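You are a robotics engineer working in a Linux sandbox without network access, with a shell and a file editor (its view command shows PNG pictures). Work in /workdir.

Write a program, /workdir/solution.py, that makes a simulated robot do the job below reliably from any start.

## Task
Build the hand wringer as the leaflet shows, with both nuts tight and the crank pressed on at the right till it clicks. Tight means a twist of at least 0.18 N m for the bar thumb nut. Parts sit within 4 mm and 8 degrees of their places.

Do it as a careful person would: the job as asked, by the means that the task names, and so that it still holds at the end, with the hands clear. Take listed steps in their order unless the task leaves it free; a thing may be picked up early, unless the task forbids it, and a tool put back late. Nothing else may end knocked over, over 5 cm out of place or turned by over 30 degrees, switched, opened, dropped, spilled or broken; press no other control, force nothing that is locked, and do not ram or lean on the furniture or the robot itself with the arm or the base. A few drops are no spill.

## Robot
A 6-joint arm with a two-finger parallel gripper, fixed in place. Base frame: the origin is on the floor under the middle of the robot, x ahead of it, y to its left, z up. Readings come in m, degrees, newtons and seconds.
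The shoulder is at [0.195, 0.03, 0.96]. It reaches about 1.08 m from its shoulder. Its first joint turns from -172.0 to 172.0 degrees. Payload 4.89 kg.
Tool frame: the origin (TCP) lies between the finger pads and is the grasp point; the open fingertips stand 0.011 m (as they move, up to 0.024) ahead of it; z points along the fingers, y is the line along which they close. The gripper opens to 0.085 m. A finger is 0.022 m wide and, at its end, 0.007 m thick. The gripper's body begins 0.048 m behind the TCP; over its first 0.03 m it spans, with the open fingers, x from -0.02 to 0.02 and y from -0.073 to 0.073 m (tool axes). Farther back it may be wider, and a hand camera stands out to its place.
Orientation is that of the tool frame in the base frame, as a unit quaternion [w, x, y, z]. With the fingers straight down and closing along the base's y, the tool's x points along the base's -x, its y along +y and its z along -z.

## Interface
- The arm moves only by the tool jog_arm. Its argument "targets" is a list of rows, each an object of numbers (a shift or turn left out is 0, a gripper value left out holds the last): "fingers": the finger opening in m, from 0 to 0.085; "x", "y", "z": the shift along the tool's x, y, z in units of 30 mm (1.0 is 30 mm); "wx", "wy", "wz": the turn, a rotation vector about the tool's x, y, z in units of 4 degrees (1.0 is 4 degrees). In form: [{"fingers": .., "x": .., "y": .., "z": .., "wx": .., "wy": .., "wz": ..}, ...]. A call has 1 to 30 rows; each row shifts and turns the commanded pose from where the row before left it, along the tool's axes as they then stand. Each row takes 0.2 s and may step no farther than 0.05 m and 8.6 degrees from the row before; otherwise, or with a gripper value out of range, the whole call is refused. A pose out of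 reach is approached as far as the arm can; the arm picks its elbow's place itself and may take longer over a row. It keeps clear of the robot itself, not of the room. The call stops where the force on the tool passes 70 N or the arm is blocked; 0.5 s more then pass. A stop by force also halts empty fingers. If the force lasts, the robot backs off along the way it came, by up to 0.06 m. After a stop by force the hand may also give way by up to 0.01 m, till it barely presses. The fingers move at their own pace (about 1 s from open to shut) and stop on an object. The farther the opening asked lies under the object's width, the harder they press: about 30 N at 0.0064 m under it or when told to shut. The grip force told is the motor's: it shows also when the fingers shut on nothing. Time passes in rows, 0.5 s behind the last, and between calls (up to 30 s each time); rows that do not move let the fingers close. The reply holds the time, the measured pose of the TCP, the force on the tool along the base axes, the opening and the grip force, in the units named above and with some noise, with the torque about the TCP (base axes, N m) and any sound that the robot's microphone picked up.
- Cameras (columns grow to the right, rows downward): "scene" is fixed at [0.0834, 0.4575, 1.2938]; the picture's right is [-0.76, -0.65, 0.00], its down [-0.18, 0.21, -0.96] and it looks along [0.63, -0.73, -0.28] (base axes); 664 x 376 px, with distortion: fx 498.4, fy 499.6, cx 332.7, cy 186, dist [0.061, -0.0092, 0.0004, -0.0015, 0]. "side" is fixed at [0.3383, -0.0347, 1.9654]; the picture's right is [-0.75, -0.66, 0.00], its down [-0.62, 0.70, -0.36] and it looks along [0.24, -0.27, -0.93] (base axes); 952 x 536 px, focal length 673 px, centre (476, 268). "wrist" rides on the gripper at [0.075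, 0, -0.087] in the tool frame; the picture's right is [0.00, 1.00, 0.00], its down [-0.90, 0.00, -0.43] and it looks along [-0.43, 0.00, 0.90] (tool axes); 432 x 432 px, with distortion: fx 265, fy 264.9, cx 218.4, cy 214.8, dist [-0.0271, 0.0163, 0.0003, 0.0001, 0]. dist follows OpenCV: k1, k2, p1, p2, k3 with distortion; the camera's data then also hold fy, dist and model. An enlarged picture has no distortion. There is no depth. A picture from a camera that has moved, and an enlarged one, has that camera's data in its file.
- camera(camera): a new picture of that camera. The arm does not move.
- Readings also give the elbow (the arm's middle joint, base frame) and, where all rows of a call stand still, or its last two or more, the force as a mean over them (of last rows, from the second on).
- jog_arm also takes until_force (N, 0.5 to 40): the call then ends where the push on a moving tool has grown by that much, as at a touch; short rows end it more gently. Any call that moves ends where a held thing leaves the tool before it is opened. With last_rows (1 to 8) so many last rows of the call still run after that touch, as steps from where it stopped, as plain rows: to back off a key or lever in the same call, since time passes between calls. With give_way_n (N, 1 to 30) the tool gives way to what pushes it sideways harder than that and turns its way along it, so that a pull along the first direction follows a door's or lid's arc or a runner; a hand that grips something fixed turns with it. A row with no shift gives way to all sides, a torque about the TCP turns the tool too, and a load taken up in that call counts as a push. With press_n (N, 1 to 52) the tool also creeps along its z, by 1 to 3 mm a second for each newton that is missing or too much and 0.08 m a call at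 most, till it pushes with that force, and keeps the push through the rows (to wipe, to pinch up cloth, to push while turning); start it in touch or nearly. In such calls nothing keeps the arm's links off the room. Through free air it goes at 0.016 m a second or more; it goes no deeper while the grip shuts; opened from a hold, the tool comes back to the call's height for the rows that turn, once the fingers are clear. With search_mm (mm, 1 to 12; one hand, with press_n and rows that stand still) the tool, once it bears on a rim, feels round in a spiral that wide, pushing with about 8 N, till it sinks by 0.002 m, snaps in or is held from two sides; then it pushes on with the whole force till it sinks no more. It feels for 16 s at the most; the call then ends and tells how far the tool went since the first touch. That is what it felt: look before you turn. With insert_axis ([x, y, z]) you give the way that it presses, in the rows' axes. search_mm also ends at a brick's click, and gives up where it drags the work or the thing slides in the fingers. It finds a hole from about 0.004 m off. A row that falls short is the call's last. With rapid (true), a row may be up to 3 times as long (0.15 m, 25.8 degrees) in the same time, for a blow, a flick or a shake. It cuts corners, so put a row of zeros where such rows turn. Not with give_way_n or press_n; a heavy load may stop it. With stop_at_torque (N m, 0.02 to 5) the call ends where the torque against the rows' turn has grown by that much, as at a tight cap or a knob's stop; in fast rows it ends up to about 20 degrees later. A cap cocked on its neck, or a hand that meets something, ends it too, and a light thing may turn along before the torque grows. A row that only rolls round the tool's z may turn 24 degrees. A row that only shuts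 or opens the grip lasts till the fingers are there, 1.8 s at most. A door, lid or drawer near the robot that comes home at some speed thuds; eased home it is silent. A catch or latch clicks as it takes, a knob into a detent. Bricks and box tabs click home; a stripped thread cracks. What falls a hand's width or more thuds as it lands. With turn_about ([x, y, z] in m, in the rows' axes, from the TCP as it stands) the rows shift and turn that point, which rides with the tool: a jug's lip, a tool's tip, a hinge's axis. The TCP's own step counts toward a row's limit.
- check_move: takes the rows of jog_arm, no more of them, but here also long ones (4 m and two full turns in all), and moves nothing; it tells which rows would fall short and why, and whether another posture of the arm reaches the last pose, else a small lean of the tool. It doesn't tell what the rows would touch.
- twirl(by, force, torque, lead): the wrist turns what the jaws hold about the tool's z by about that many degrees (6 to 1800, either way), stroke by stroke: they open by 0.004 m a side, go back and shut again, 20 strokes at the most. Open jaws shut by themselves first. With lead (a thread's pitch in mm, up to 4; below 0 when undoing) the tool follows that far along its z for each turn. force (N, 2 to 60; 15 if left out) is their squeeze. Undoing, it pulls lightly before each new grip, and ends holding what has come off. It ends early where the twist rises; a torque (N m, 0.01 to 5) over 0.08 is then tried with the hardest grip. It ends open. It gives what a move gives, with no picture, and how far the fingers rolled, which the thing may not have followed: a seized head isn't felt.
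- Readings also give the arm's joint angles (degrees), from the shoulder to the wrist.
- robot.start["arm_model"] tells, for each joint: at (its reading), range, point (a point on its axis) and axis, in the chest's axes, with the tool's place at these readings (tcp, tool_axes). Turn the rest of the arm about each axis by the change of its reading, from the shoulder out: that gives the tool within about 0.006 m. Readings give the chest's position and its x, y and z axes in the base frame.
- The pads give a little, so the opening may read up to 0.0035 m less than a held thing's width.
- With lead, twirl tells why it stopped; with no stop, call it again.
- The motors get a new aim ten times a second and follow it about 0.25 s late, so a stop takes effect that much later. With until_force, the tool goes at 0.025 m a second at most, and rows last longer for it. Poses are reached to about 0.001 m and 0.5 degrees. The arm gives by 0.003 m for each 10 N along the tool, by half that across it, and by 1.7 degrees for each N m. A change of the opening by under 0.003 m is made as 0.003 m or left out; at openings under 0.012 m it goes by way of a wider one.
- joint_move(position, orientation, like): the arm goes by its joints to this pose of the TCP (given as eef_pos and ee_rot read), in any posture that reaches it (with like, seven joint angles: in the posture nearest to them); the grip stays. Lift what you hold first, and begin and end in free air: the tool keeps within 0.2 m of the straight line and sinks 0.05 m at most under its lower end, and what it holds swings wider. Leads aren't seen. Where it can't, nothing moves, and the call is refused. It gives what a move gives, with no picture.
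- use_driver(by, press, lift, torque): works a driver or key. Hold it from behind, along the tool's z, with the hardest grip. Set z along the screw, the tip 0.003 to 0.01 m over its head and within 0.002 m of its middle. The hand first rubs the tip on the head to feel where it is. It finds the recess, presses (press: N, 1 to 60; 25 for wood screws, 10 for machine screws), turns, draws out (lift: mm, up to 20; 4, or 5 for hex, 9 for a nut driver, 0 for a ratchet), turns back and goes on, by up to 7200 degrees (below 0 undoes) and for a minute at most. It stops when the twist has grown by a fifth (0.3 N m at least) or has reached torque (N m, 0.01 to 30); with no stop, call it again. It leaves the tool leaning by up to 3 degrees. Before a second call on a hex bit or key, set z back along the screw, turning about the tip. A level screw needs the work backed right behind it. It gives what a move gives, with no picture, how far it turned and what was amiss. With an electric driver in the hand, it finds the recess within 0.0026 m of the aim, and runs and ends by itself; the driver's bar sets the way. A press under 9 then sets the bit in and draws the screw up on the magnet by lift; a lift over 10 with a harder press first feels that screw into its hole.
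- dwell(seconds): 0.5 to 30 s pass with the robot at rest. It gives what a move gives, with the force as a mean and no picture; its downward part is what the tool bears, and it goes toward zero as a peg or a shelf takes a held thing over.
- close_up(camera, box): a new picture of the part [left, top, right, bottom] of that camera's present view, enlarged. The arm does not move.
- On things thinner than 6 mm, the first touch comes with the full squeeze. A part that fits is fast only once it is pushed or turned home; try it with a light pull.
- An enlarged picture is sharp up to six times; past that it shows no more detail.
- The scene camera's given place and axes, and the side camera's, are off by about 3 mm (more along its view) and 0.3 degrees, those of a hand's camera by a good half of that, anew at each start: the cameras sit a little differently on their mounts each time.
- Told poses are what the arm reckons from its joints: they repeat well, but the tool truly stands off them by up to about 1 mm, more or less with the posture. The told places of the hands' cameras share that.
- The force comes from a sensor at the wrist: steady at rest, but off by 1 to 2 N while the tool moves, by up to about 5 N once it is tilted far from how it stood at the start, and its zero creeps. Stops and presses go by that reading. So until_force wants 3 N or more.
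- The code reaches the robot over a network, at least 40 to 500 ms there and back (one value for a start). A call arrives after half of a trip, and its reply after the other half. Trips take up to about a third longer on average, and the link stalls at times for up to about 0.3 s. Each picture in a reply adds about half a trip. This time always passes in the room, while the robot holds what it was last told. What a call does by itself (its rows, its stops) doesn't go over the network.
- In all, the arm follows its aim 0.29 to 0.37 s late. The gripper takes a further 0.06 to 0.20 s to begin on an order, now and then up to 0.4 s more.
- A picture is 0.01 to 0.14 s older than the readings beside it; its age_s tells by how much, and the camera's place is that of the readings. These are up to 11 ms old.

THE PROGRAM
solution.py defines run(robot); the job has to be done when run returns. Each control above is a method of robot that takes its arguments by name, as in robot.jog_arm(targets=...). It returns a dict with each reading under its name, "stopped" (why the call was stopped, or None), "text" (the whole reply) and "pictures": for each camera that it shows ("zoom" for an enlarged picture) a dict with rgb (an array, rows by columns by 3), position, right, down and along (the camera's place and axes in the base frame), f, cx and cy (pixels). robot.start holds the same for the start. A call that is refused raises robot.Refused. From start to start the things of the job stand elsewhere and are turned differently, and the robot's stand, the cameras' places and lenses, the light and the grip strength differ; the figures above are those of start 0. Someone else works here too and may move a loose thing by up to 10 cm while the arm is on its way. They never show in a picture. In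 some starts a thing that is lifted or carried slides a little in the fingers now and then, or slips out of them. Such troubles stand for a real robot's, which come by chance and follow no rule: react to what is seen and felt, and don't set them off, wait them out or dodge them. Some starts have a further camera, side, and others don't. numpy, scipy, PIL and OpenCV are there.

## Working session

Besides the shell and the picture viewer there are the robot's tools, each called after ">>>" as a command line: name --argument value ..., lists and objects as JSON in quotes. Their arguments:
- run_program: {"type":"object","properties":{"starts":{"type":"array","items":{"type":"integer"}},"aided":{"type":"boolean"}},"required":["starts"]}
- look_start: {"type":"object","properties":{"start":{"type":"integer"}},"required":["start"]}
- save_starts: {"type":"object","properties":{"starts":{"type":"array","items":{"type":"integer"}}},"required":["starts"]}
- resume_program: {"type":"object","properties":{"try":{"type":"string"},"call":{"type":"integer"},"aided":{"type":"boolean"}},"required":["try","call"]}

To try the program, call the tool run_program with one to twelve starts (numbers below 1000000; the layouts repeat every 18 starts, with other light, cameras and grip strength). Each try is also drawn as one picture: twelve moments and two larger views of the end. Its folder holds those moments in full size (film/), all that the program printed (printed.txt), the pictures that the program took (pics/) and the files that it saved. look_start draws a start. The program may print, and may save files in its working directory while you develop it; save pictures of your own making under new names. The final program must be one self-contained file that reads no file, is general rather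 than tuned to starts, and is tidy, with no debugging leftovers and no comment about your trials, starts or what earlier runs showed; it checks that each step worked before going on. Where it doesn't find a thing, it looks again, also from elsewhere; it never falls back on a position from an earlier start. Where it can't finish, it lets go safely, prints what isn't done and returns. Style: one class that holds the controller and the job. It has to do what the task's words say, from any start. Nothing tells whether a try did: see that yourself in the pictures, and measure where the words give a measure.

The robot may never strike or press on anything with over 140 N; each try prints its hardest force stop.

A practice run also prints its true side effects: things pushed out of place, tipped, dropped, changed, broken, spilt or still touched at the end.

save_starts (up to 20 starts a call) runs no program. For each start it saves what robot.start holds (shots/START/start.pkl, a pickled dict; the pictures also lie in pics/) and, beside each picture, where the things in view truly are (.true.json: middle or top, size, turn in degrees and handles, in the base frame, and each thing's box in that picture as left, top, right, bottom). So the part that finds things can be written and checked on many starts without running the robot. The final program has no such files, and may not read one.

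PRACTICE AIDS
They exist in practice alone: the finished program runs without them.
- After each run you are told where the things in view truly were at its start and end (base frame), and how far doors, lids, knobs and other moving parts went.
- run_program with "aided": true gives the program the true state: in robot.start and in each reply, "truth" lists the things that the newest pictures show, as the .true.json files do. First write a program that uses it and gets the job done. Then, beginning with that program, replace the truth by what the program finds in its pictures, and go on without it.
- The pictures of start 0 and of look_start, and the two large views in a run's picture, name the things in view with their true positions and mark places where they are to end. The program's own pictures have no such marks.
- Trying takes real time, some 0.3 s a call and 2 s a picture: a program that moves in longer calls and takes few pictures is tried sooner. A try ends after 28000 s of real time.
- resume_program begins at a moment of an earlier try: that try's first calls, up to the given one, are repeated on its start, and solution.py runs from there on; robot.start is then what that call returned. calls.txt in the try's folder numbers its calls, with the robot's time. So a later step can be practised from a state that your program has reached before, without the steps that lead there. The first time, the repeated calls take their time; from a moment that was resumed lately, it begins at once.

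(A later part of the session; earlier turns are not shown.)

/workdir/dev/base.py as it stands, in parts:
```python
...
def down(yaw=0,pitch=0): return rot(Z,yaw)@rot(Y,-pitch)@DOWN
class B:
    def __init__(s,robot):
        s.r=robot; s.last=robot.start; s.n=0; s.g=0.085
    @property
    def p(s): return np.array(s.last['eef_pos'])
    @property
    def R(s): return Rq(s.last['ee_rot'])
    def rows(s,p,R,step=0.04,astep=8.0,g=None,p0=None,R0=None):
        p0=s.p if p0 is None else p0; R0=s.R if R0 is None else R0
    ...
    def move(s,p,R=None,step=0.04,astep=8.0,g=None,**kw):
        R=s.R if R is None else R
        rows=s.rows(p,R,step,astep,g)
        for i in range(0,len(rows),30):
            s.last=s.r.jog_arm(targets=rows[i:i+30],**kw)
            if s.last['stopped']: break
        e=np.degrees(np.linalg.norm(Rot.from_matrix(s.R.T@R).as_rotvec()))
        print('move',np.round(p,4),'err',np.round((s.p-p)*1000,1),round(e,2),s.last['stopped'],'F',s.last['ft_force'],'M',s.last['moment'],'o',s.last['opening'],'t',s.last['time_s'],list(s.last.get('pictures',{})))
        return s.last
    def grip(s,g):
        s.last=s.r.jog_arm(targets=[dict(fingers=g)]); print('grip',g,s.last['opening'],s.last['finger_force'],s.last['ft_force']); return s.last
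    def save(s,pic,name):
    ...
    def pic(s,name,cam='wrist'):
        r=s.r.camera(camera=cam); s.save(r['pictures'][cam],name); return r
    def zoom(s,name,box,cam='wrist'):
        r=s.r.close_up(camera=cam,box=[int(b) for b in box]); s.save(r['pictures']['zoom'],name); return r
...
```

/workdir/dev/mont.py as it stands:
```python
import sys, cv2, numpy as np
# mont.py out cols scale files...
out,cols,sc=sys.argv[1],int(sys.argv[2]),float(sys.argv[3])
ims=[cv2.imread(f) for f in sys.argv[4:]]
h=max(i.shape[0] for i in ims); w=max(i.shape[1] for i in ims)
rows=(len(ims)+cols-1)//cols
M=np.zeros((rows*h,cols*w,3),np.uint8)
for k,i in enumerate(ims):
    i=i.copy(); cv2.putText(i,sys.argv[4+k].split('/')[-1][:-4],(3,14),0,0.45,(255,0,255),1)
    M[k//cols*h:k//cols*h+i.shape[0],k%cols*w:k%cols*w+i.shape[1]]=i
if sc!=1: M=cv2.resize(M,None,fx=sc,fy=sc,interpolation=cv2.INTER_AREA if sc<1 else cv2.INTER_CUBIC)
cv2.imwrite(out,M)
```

```bash
cd /workdir; head -22 runs/003_start2/printed.txt | cut -c1-110; python3 -c "
import cv2,numpy as np
ims=[cv2.rotate(cv2.imread(f'runs/003_start2/L{k:02d}.png'),cv2.ROTATE_180) for k in range(12)]
cv2.imwrite('my/m.png',np.vstack([np.hstack(ims[i:i+4]) for i in (0,4,8)]))
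"; cd runs/003_start2; python3 ../../dev/mont.py ../../my/m2.png 4 1 ftop_all.png ftop_L.png ftop_R.png ffront.png ffront_L.png ffront_R.png fside.png fside_lo.png fside_hi.png fside_far.png
```

```text
move [ 0.5  -0.07  1.2 ] err [ 0.   0.3 -0.5] 0.11 None F [0.2, 0.0, 0.1] M [0.0, 0.03, 0.0] o 0.0851 t 1.1 []
move [ 0.5479 -0.07    1.2089] err [-0.7 -0.2  1. ] 0.18 None F [-0.7, -2.2, -0.1] M [0.32, -0.18, 0.22] o 0.0
move [ 0.5  -0.25  1.25] err [-0.2 -0.3 -0.5] 0.16 None F [-0.3, -0.2, 0.5] M [0.03, -0.02, 0.0] o 0.0851 t 5.
move [ 0.5801 -0.25    1.2192] err [0.  0.1 1.1] 0.37 None F [0.4, 0.3, 1.0] M [-0.07, 0.06, -0.02] o 0.0851 t
move [ 0.4005 -0.25    1.1691] err [ 0.2 -0.1 -0.7] 0.41 None F [-0.1, -1.0, 0.4] M [0.16, -0.04, 0.08] o 0.08
move [ 0.5  -0.35  1.25] err [ 0.6  0.  -0.6] 0.51 None F [0.2, 0.2, 0.0] M [-0.04, 0.02, 0.0] o 0.0851 t 11.4
move [ 0.55   -0.4789  1.112 ] err [ 0.   0.8 -0.8] 0.28 None F [-0.1, -0.9, 1.3] M [-0.01, -0.02, -0.02] o 0.
move [ 0.45 -0.4   1.25] err [-0.1 -1.2  0.6] 0.18 None F [0.1, 0.0, 0.0] M [0.0, 0.02, 0.0] o 0.0851 t 15.9 [
move [ 0.4841 -0.484   1.0322] err [-0.1  1.3 -0.4] 0.3 None F [0.9, 0.9, 0.2] M [-0.16, 0.17, 0.0] o 0.0851 t
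move [ 0.383 -0.484  1.015] err [-0.4 -0.9  0.4] 0.38 None F [-0.5, -1.5, 0.5] M [0.23, -0.08, 0.09] o 0.0851 
move [ 0.454 -0.555  1.015] err [ 0.1  0.  -0.8] 0.36 None F [-0.7, -0.6, 0.0] M [0.05, -0.11, -0.04] o 0.0851
move [ 0.4541 -0.555   1.2   ] err [ 0.  -0.1 -0.1] 0.34 None F [0.6, -0.1, 0.1] M [0.01, 0.08, 0.01] o 0.0851
move [ 0.5021 -0.552   1.0282] err [-0.5  0.5  0.1] 0.28 None F [0.3, 1.0, 0.2] M [-0.15, 0.09, 0.03] o 0.0851
move [ 0.401 -0.552  1.011] err [-0.8  0.2  0.2] 0.12 None F [-0.4, -1.2, -0.1] M [0.17, -0.11, 0.09] o 0.0851
move [ 0.472 -0.623  1.011] err [ 0.6  0.1 -0.1] 0.41 None F [-0.1, -0.4, 0.7] M [0.0, -0.02, -0.02] o 0.0851 
move [ 0.4726 -0.6229  1.2   ] err [-0.5  0.5 -0.3] 0.62 None F [0.0, 0.2, -0.2] M [-0.06, -0.01, -0.01] o 0.0
move [ 0.5541 -0.686   1.0932] err [-58.6  46.   74.7] 18.62 None F [-0.3, -0.2, 0.5] M [0.02, -0.02, -0.01] o
move [ 0.4101 -0.686   1.0581] err [-0.7 -0.4  1.9] 0.6 None F [-0.5, -1.2, 0.1] M [0.17, -0.11, 0.08] o 0.085
move [ 0.524  -0.7999  1.0581] err [-65.8  66.2  -0.2] 51.29 None F [-0.3, -1.3, 0.4] M [0.18, -0.08, 0.06] o 
move [ 0.4582 -0.7337  1.2   ] err [  -0.8    1.8 -119.4] 35.96 None F [-0.5, -1.4, 0.1] M [0.2, -0.12, 0.05] 
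move [ 0.3881 -0.307   1.0902] err [ 0.5 -0.2  0.3] 0.12 None F [0.6, 0.2, 0.3] M [-0.07, 0.12, -0.03] o 0.085
move [ 0.2441 -0.307   1.0551] err [ 0.3 -0.3 -0.1] 0.17 None F [-0.2, -1.4, 0.1] M [0.22, -0.08, 0.1] o 0.085
```

View /workdir/my/m.png

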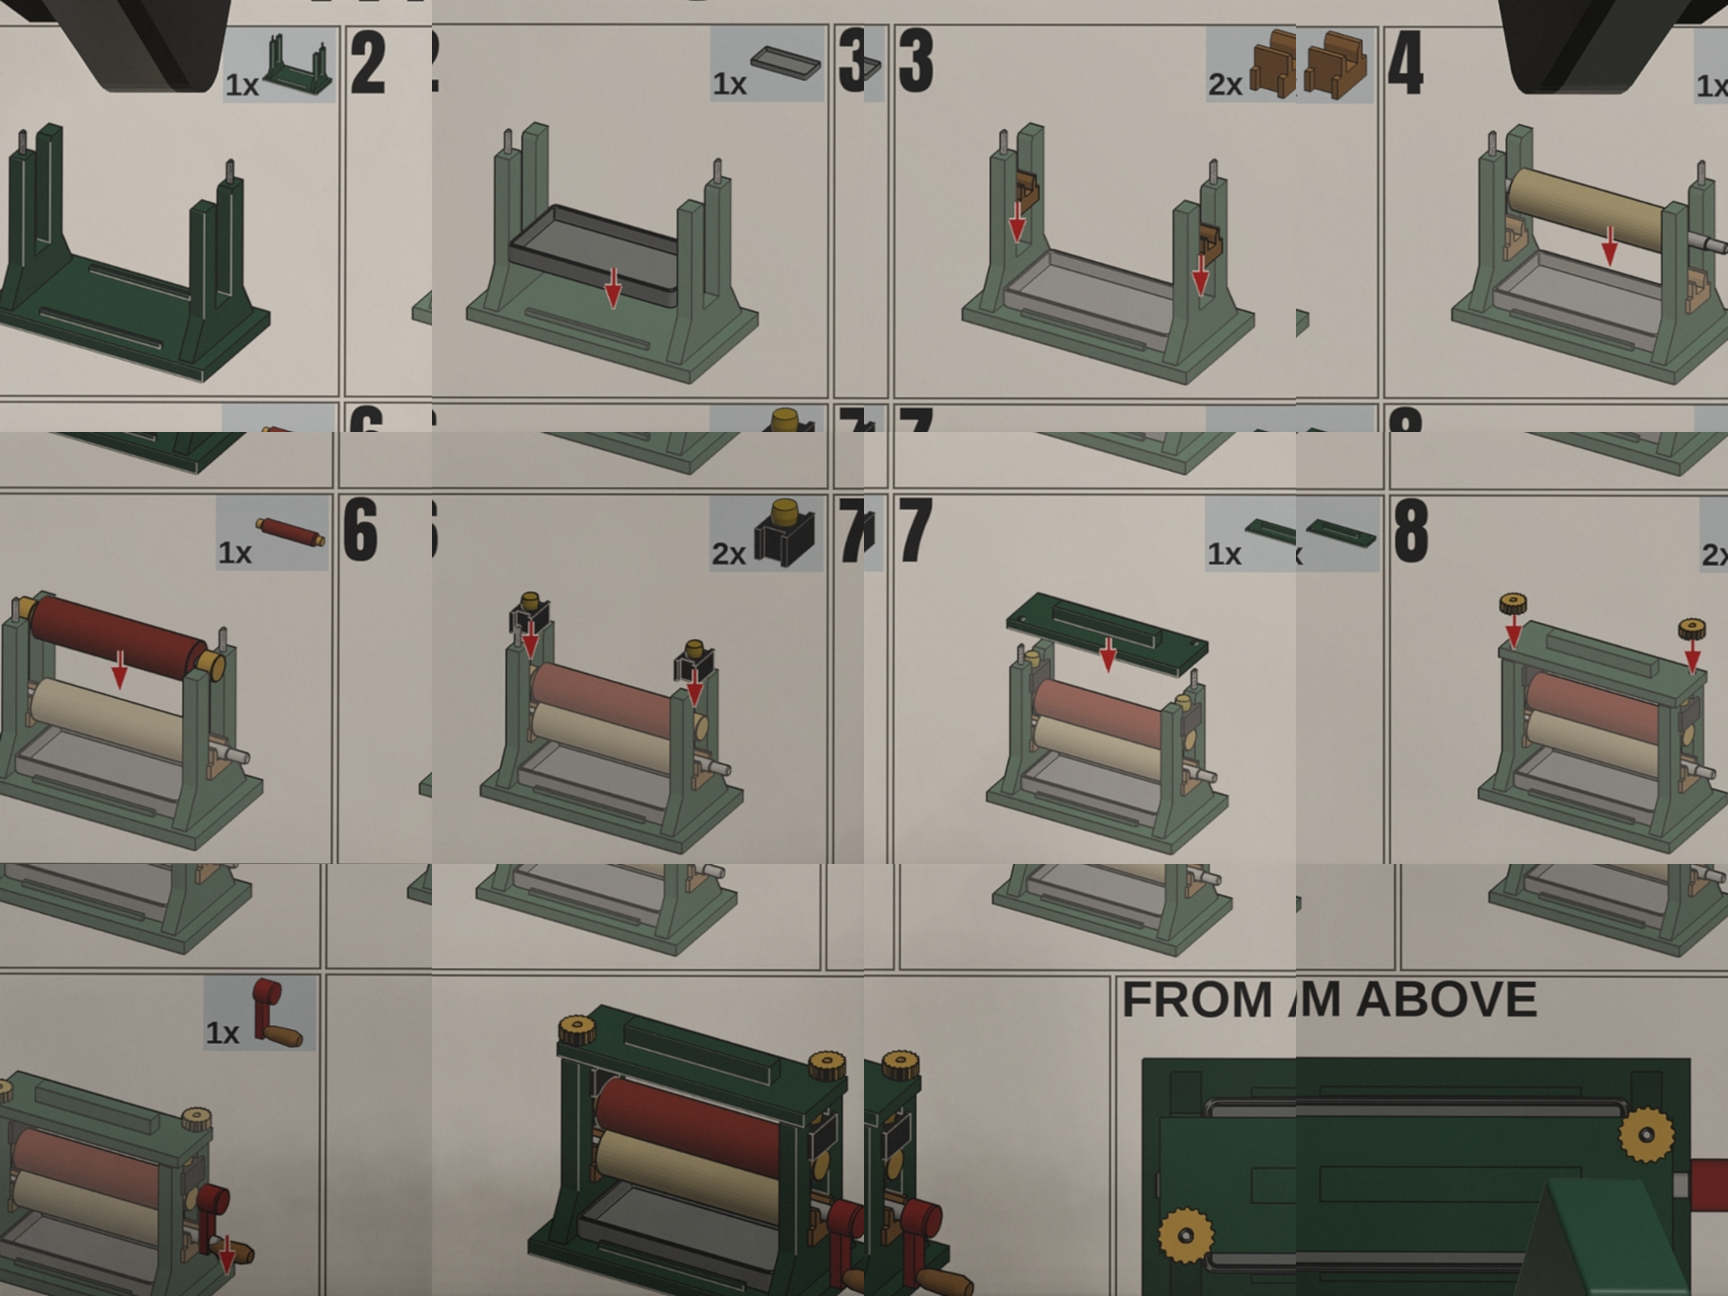

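View /workdir/my/m2.png

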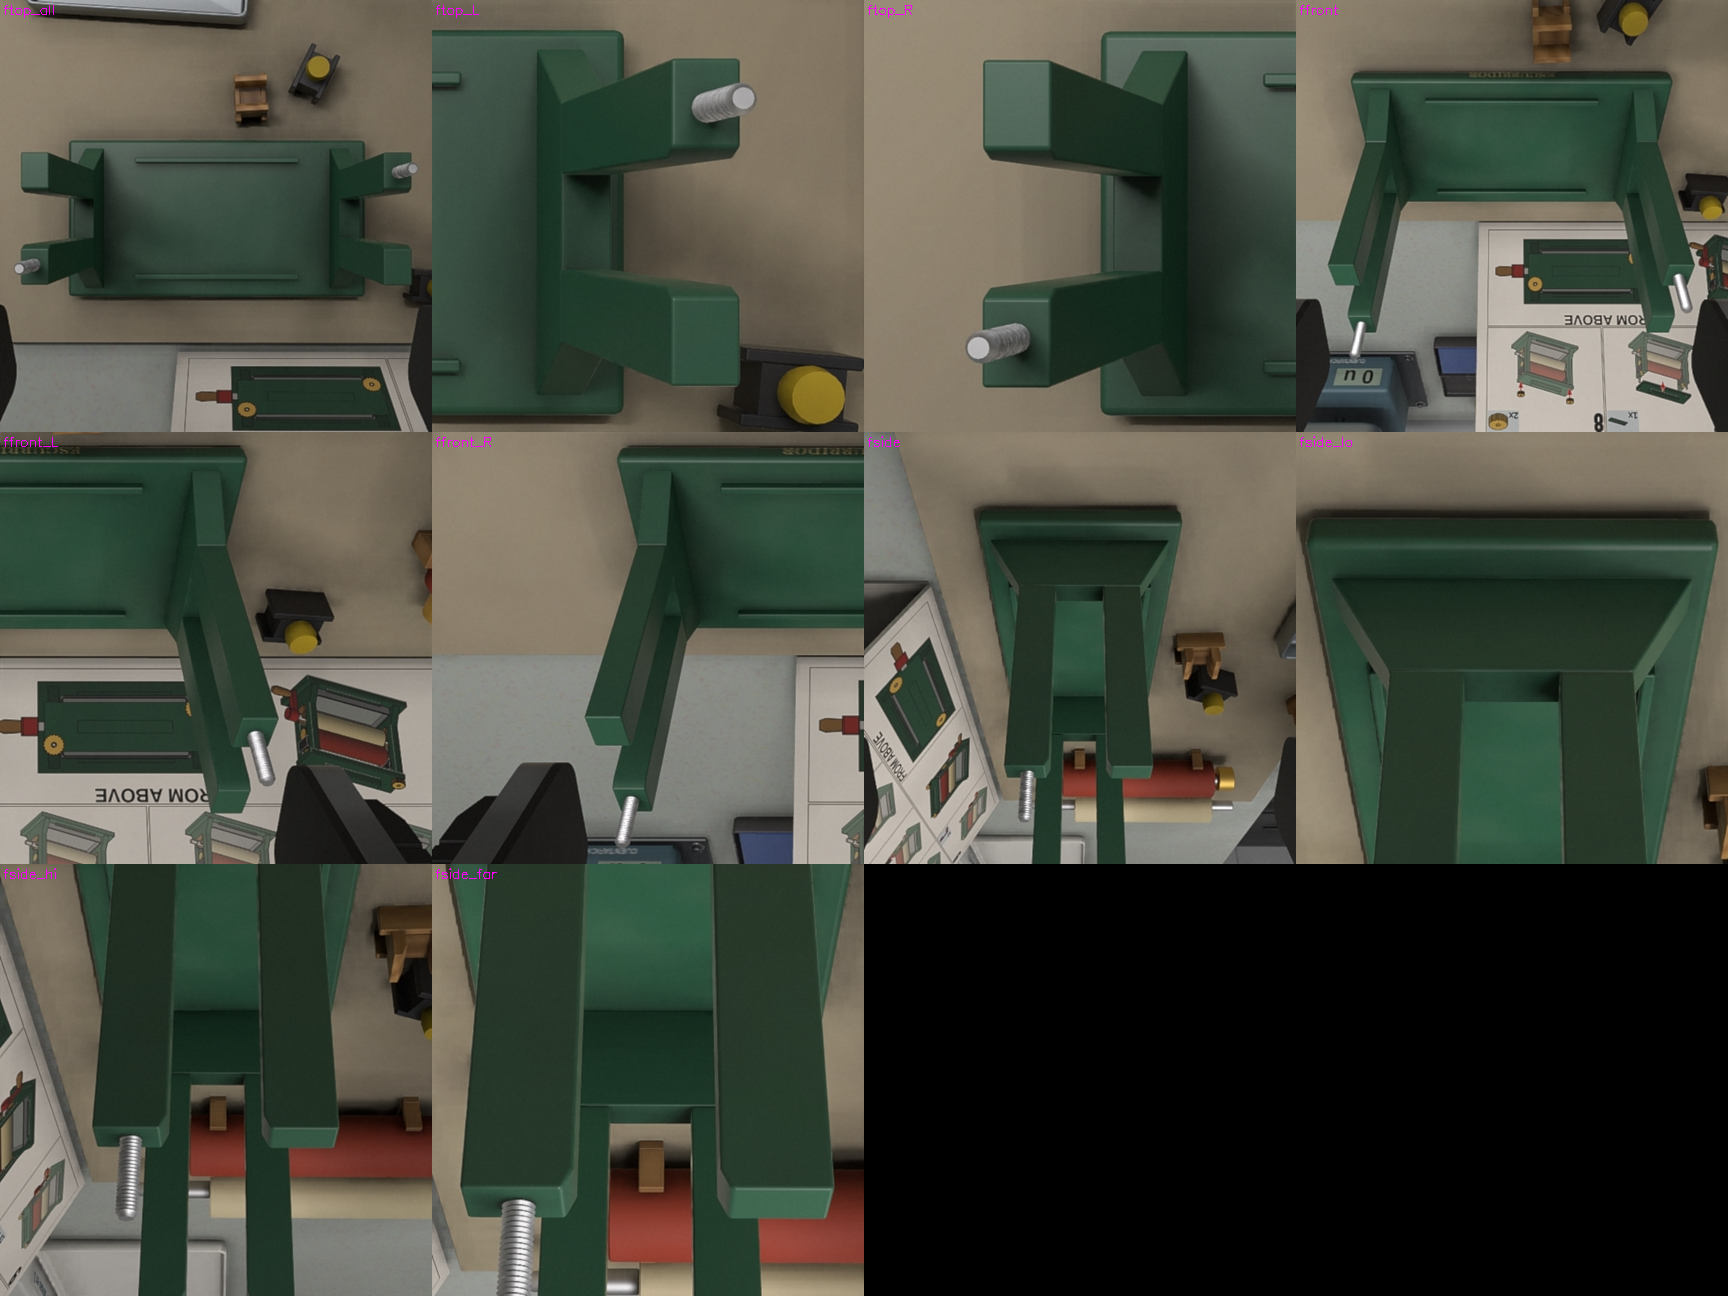

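```bash
cd /workdir/runs/003_start2; python3 ../../dev/mont.py ../../my/m.png 3 1 crank_top.png crank_a.png crank_b.png bb_top.png bb_a.png bb_b.png pb_top.png pb_a.png pb_b.png; python3 ../../dev/mont.py ../../my/m2.png 4 1 nut_top.png nut_a.png bar_a.png pan_top.png pan_a.png pr_top.png pr_b.png dr_top.png dr_b.png dr_a.png bar_top.png bar_b.png
```

```text
(no output)
```

View /workdir/my/m.png

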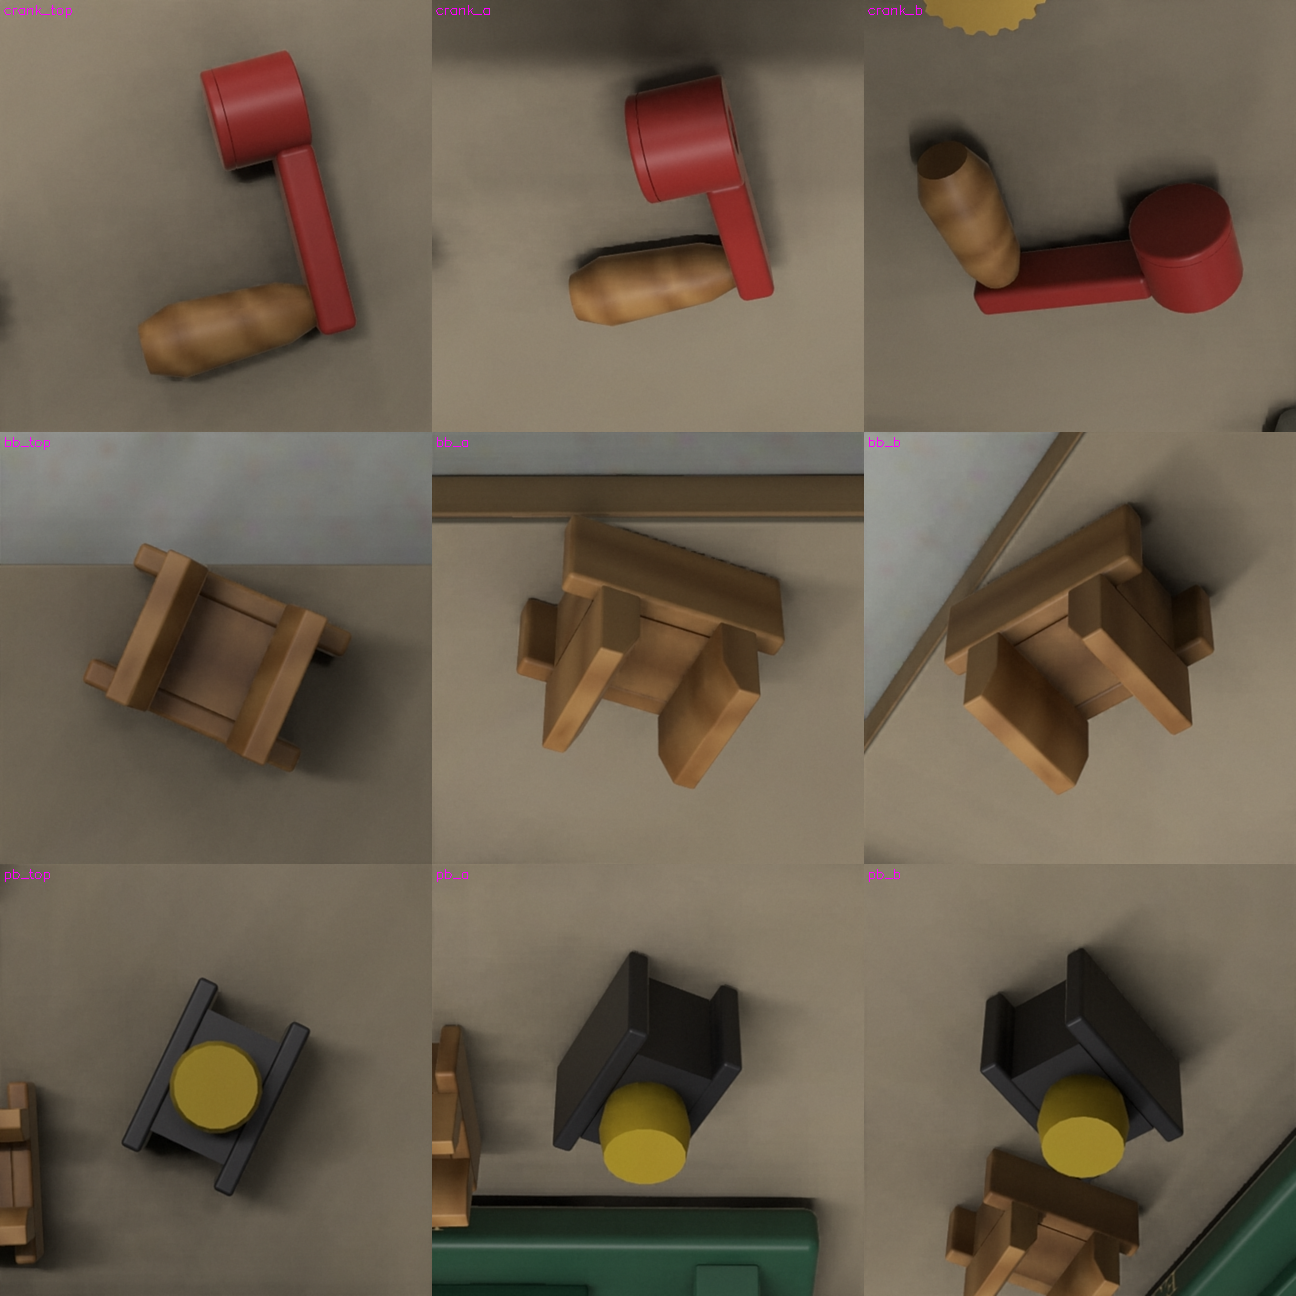

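View /workdir/my/m2.png

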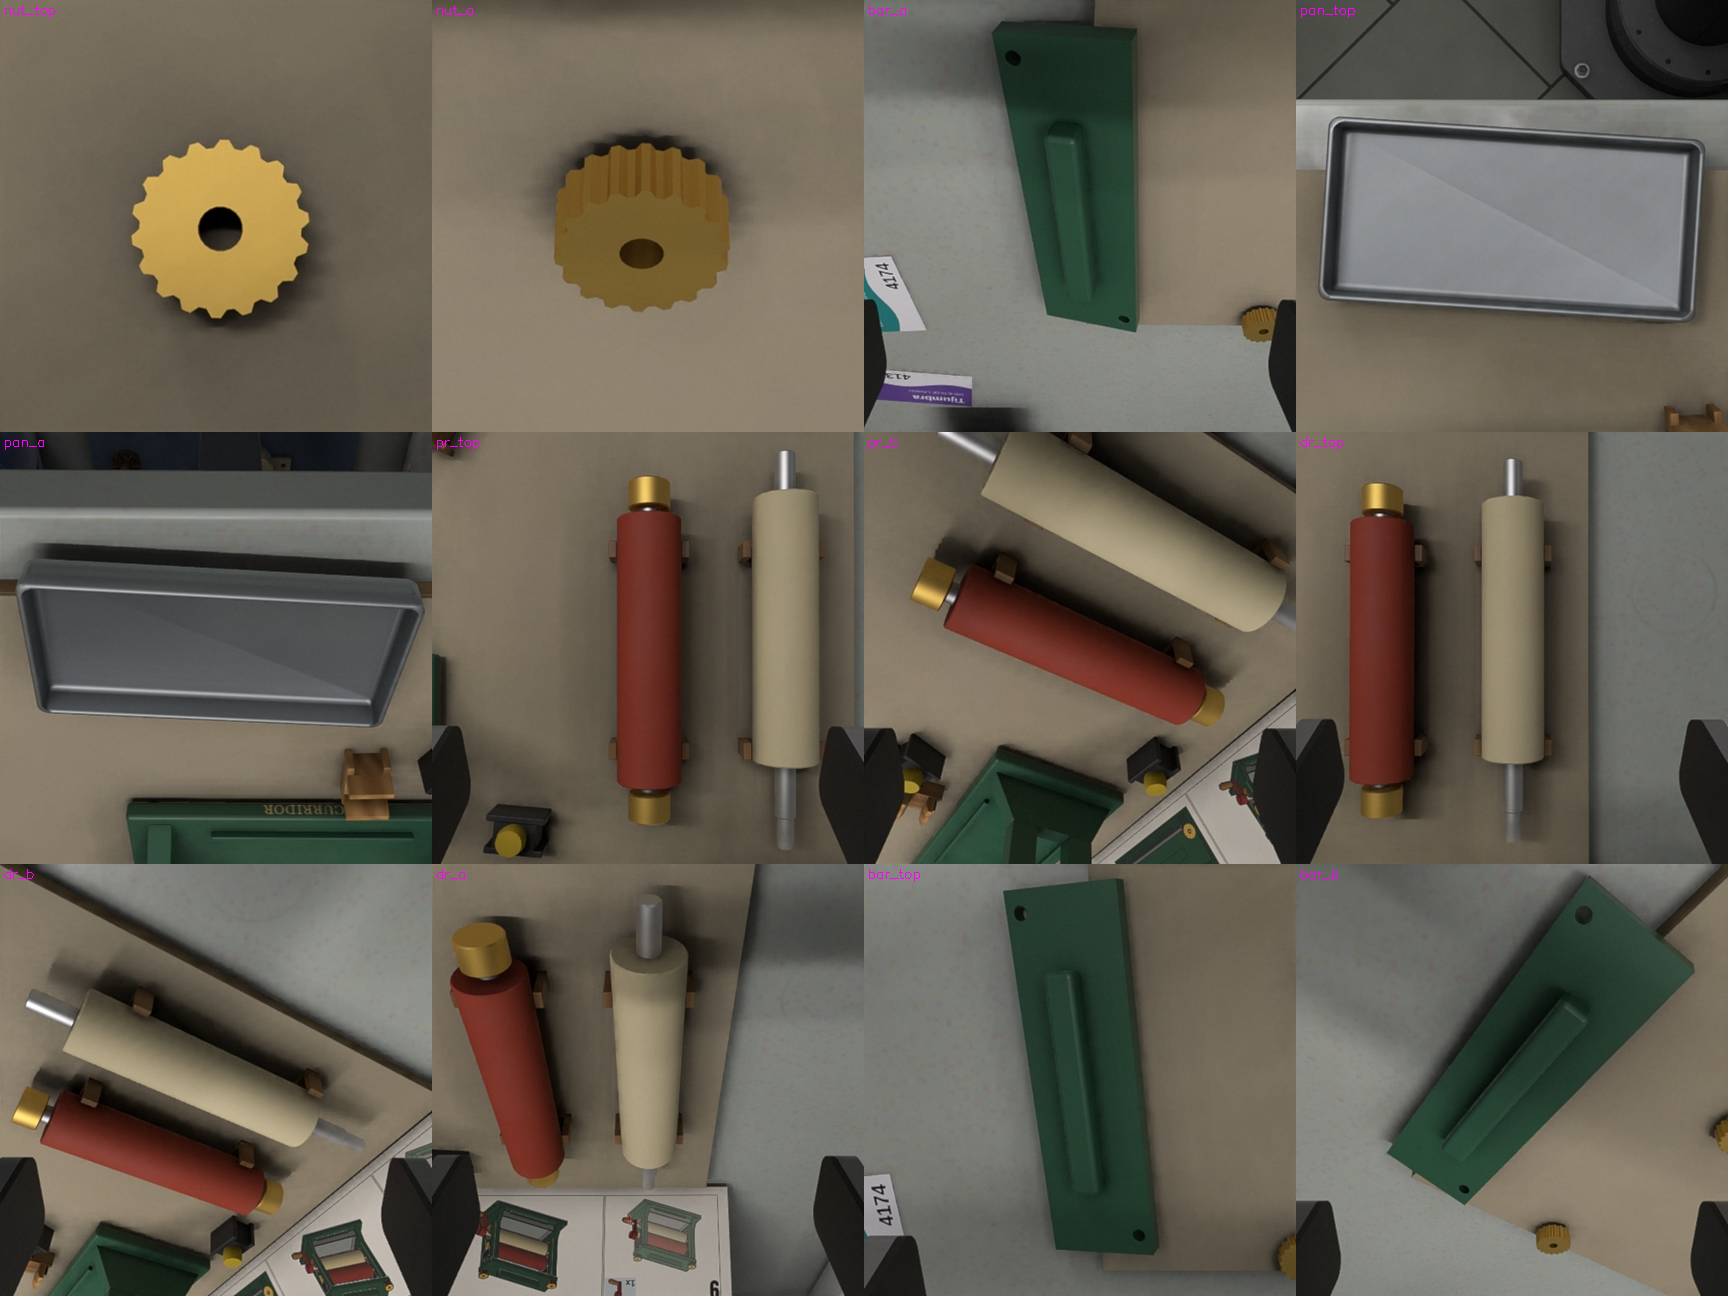

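```bash
cd /workdir; python3 - <<'EOF'
s=open('dev/base.py').read()
s=s.replace("        print('move'","        log('move'").replace("print('grip'","log('grip'")
s=s.replace("class B:","def log(*a):\n    with open('log.txt','a') as f: print(*a,file=f)\nclass B:")
s+='''    def zoomcam(s,name,P,size,cam):
        c=s.r.start['pictures'][cam]; d=np.array(P)-c['position']; z=d@c['along']
        u=c['f']*(d@c['right'])/z+c['cx']; w=c['f']*(d@c['down'])/z+c['cy']; h=c['f']*size/2/z
        H,W=c['rgb'].shape[:2]
        return s.zoom(name,[max(0,u-h),max(0,w-h),min(W,u+h),min(H,w+h)],cam)
'''
open('dev/base.py','w').write(s)
EOF
cat > dev/e3.py <<'EOF'
def run(robot):
    b=B(robot)
    P=np.array([0.5,-0.25,1.2]); R=down()
    b.move(P,R)
    for i in range(4):
        b.last=robot.jog_arm(targets=[dict(x=0)]); log('zero',b.last['eef_pos'],b.last['ee_rot'],b.last['time_s'])
    for i in range(3):
        b.last=robot.dwell(seconds=1); log('dwell',b.last['eef_pos'],b.last['ee_rot'],b.last['ft_force'],b.last['moment'])
    for i in range(6): b.move(P,R)
    for i in range(6):
        b.last=robot.jog_arm(targets=[dict(y=0.01)]); log('y.3',b.last['eef_pos'],b.last['ee_rot'])
    for i in range(6):
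        b.last=robot.jog_arm(targets=[dict(z=0.1)]); log('z3',b.last['eef_pos'],b.last['ee_rot'])
    for i in range(6):
        b.last=robot.jog_arm(targets=[dict(z=-0.1)],until_force=5); log('z3uf',b.last['eef_pos'],b.last['ee_rot'],b.last['time_s'])
    for i in range(4):
        b.last=robot.jog_arm(targets=[dict(wz=0.05)]); log('wz.2',b.last['eef_pos'],b.last['ee_rot'])
    log(robot.camera(camera='wrist').keys())
    log(robot.check_move(targets=[dict(x=-25.)]))
    # gripper shape, seen from the scene camera
    c=robot.start['pictures']['scene']['position']
    P=np.array([0.4,0.15,1.15])
    d=P-c; yaw=np.degrees(np.arctan2(d[1],d[0]))
    b.move([0.45,0,1.2],down())
    for nm,yw in (('front',yaw),('side',yaw+90)):
        b.move(P,down(yw))
        for g in (0.085,0.045,0.023,0.0):
            b.grip(g)
            b.zoomcam(f'g_{nm}_{int(g*1000)}',P+[0,0,0.06],0.22,'scene')
            pickle.dump(b.last,open(f'g_{nm}_{int(g*1000)}_st.pkl','wb'))
            if nm=='front':
                b.pic(f'w_{int(g*1000)}'); b.zoom(f'wz_{int(g*1000)}',[108,180,328,400])
EOF
cat dev/base.py dev/e3.py > solution.py
```

```text
(no output)
```

>>> run_program --starts '[16]'

```text
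start 16: the program ran to its end; ended at 85 s after 65 calls; force stops 0; side effects: none; picture: runs/004_start16/film.png
truly, at the start (base frame, m): drip pan middle [0.352, -0.429, 0.901], turned -96.0 degrees; bearing block middle [0.376, -0.176, 0.905], turned 44.0 degrees; pressure block middle [0.53, -0.19, 0.909], turned -95.0 degrees; bearing block middle [0.45, -0.229, 0.905], turned -151.0 degrees; pressure block middle [0.58, -0.206, 0.909], turned -38.0 degrees; drive roller middle [0.49, -0.03, 0.915], turned -90.0 degrees; pressure roller middle [0.49, -0.11, 0.915], turned -90.0 degrees; top bar middle [0.599, -0.724, 0.905], turned 89.0 degrees; bar thumb nut middle [0.488, -0.645, 0.899], turned 149.0 degrees; bar thumb nut middle [0.666, -0.652, 0.887], turned 12.0 degrees; wringer crank middle [0.478, -0.556, 0.903], turned 120.0 degrees; hand wringer leaflet middle [0.75, -0.17, 1.013], turned -90.0 degrees; weighing tray middle [0.63, 0.32, 0.886], turned -90.0 degrees
truly, at the end (base frame, m): drip pan middle [0.352, -0.429, 0.901], turned -96.0 degrees; bearing block middle [0.376, -0.176, 0.905], turned 44.0 degrees; pressure block middle [0.53, -0.19, 0.909], turned -95.0 degrees; bearing block middle [0.45, -0.229, 0.905], turned -151.0 degrees; pressure block middle [0.58, -0.206, 0.909], turned -38.0 degrees; drive roller middle [0.49, -0.03, 0.915], turned -90.0 degrees; pressure roller middle [0.49, -0.11, 0.915], turned -90.0 degrees; top bar middle [0.599, -0.724, 0.905], turned 89.0 degrees; bar thumb nut middle [0.488, -0.645, 0.899], turned 149.0 degrees; bar thumb nut middle [0.666, -0.652, 0.887], turned 12.0 degrees; wringer crank middle [0.478, -0.556, 0.903], turned 120.0 degrees; weighing tray middle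 [0.63, 0.32, 0.886], turned -90.0 degrees
```

```bash
cd /workdir/runs/004_start16; cut -c1-330 log.txt | sed 's/ F \[.*//' ; python3 ../../dev/mont.py ../../my/m.png 4 1 g_front_85.png g_front_45.png g_front_23.png g_front_0.png  g_side_85.png g_side_23.png wz_23.png wz_0.png
```

```text
move [ 0.5  -0.25  1.2 ] err [-0.5 -0.3 -0.8] 0.16 None
zero [0.4995, -0.2499, 1.1993] [0.0, -0.001, 1.0, 0.001] 3.8
zero [0.4995, -0.2499, 1.1993] [0.0, -0.001, 1.0, 0.001] 5.1
zero [0.4995, -0.2499, 1.1993] [0.0, -0.001, 1.0, 0.001] 6.3
zero [0.4995, -0.2499, 1.1993] [0.0, -0.001, 1.0, 0.001] 7.5
dwell [0.4995, -0.2499, 1.1992] [0.0, -0.001, 1.0, 0.001] [0.2, 0.6, -0.1] [-0.11, 0.02, -0.01]
dwell [0.4995, -0.2499, 1.1993] [0.0, -0.001, 1.0, 0.001] [0.0, 0.5, 0.0] [-0.09, 0.0, -0.01]
dwell [0.4995, -0.2499, 1.1993] [0.0, -0.001, 1.0, 0.001] [0.3, 0.5, -0.2] [-0.07, 0.03, -0.02]
move [ 0.5  -0.25  1.2 ] err [0.5 0.3 0.4] 0.11 None
move [ 0.5  -0.25  1.2 ] err [ 0.4 -1.2  0.6] 0.47 None
move [ 0.5  -0.25  1.2 ] err [-1.1  0.9 -0.8] 0.11 None
move [ 0.5  -0.25  1.2 ] err [0.8 0.  0.4] 0.16 None
move [ 0.5  -0.25  1.2 ] err [-0.6 -0.4 -0.8] 0.49 None
move [ 0.5  -0.25  1.2 ] err [ 0.5 -0.2  0.5] 0.16 None
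y.3 [0.5004, -0.2492, 1.2004] [0.0, -0.001, 1.0, 0.0]
y.3 [0.5004, -0.2492, 1.2004] [0.0, -0.001, 1.0, 0.001]
y.3 [0.5004, -0.2492, 1.2004] [0.0, -0.001, 1.0, 0.001]
y.3 [0.5004, -0.2492, 1.2004] [0.0, -0.001, 1.0, 0.001]
y.3 [0.5003, -0.2483, 1.2005] [0.0, -0.001, 1.0, 0.0]
y.3 [0.5003, -0.2483, 1.2005] [0.0, -0.001, 1.0, 0.001]
z3 [0.5002, -0.248, 1.198] [0.0, -0.001, 1.0, 0.001]
z3 [0.5003, -0.2482, 1.1947] [0.0, -0.001, 1.0, 0.001]
z3 [0.5002, -0.2481, 1.1919] [0.0, -0.001, 1.0, 0.001]
z3 [0.5005, -0.2481, 1.1884] [0.0, -0.001, 1.0, 0.001]
z3 [0.5001, -0.2482, 1.1853] [0.0, -0.001, 1.0, 0.001]
z3 [0.5002, -0.2481, 1.1831] [0.0, -0.001, 1.0, 0.001]
z3uf [0.5005, -0.2481, 1.1855] [0.0, -0.001, 1.0, 0.0] 38.0
z3uf [0.5003, -0.2482, 1.1887] [0.0, -0.001, 1.0, 0.001] 39.2
z3uf [0.5003, -0.2482, 1.1915] [0.0, -0.001, 1.0, 0.001] 40.5
z3uf [0.5003, -0.248, 1.1947] [0.0, -0.001, 1.0, 0.0] 41.9
z3uf [0.5003, -0.2482, 1.197] [0.0, -0.001, 1.0, 0.0] 43.1
z3uf [0.5003, -0.248, 1.2004] [0.0, -0.001, 1.0, 0.0] 44.5
wz.2 [0.5003, -0.248, 1.2002] [0.0, 0.004, 1.0, 0.001]
wz.2 [0.5003, -0.248, 1.2002] [0.0, 0.004, 1.0, 0.001]
wz.2 [0.5003, -0.248, 1.2002] [0.0, 0.004, 1.0, 0.001]
wz.2 [0.5003, -0.248, 1.2002] [0.0, 0.008, 1.0, 0.001]
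dict_keys(['stopped', 'text', 'taken', 'pictures'])
{'stopped': None, 'text': 'would fall short: row 1 (row 1: joint 3 at its end (1 is at the shoulder); short by 0.461 m and 0.0 degrees; no clear posture reaches the last pose from here)', 'would fall short': 'row 1 (row 1: joint 3 at its end (1 is at the shoulder); short by 0.461 m and 0.0 degrees; no clear posture reaches the l
move [0.45 0.   1.2 ] err [-0.3  0.   0.5] 0.16 None
move [0.4  0.15 1.15] err [ 0.3  0.1 -0.4] 0.34 None
grip 0.085 0.0853 0.1 [0.0, 0.5, -0.1]
grip 0.045 0.0452 0.1 [0.0, 0.2, -0.1]
grip 0.023 0.0231 0.1 [0.2, 0.1, 0.2]
grip 0.0 0.0 28.3 [0.1, 0.1, -0.1]
move [0.4  0.15 1.15] err [ 0.4  0.1 -0.5] 0.37 None
grip 0.085 0.0853 0.1 [-0.1, 0.6, 0.5]
grip 0.045 0.0452 0.1 [-0.2, 0.6, 0.3]
grip 0.023 0.0231 0.2 [0.1, 0.5, 0.0]
grip 0.0 0.0 27.4 [0.0, 0.9, 0.1]
```

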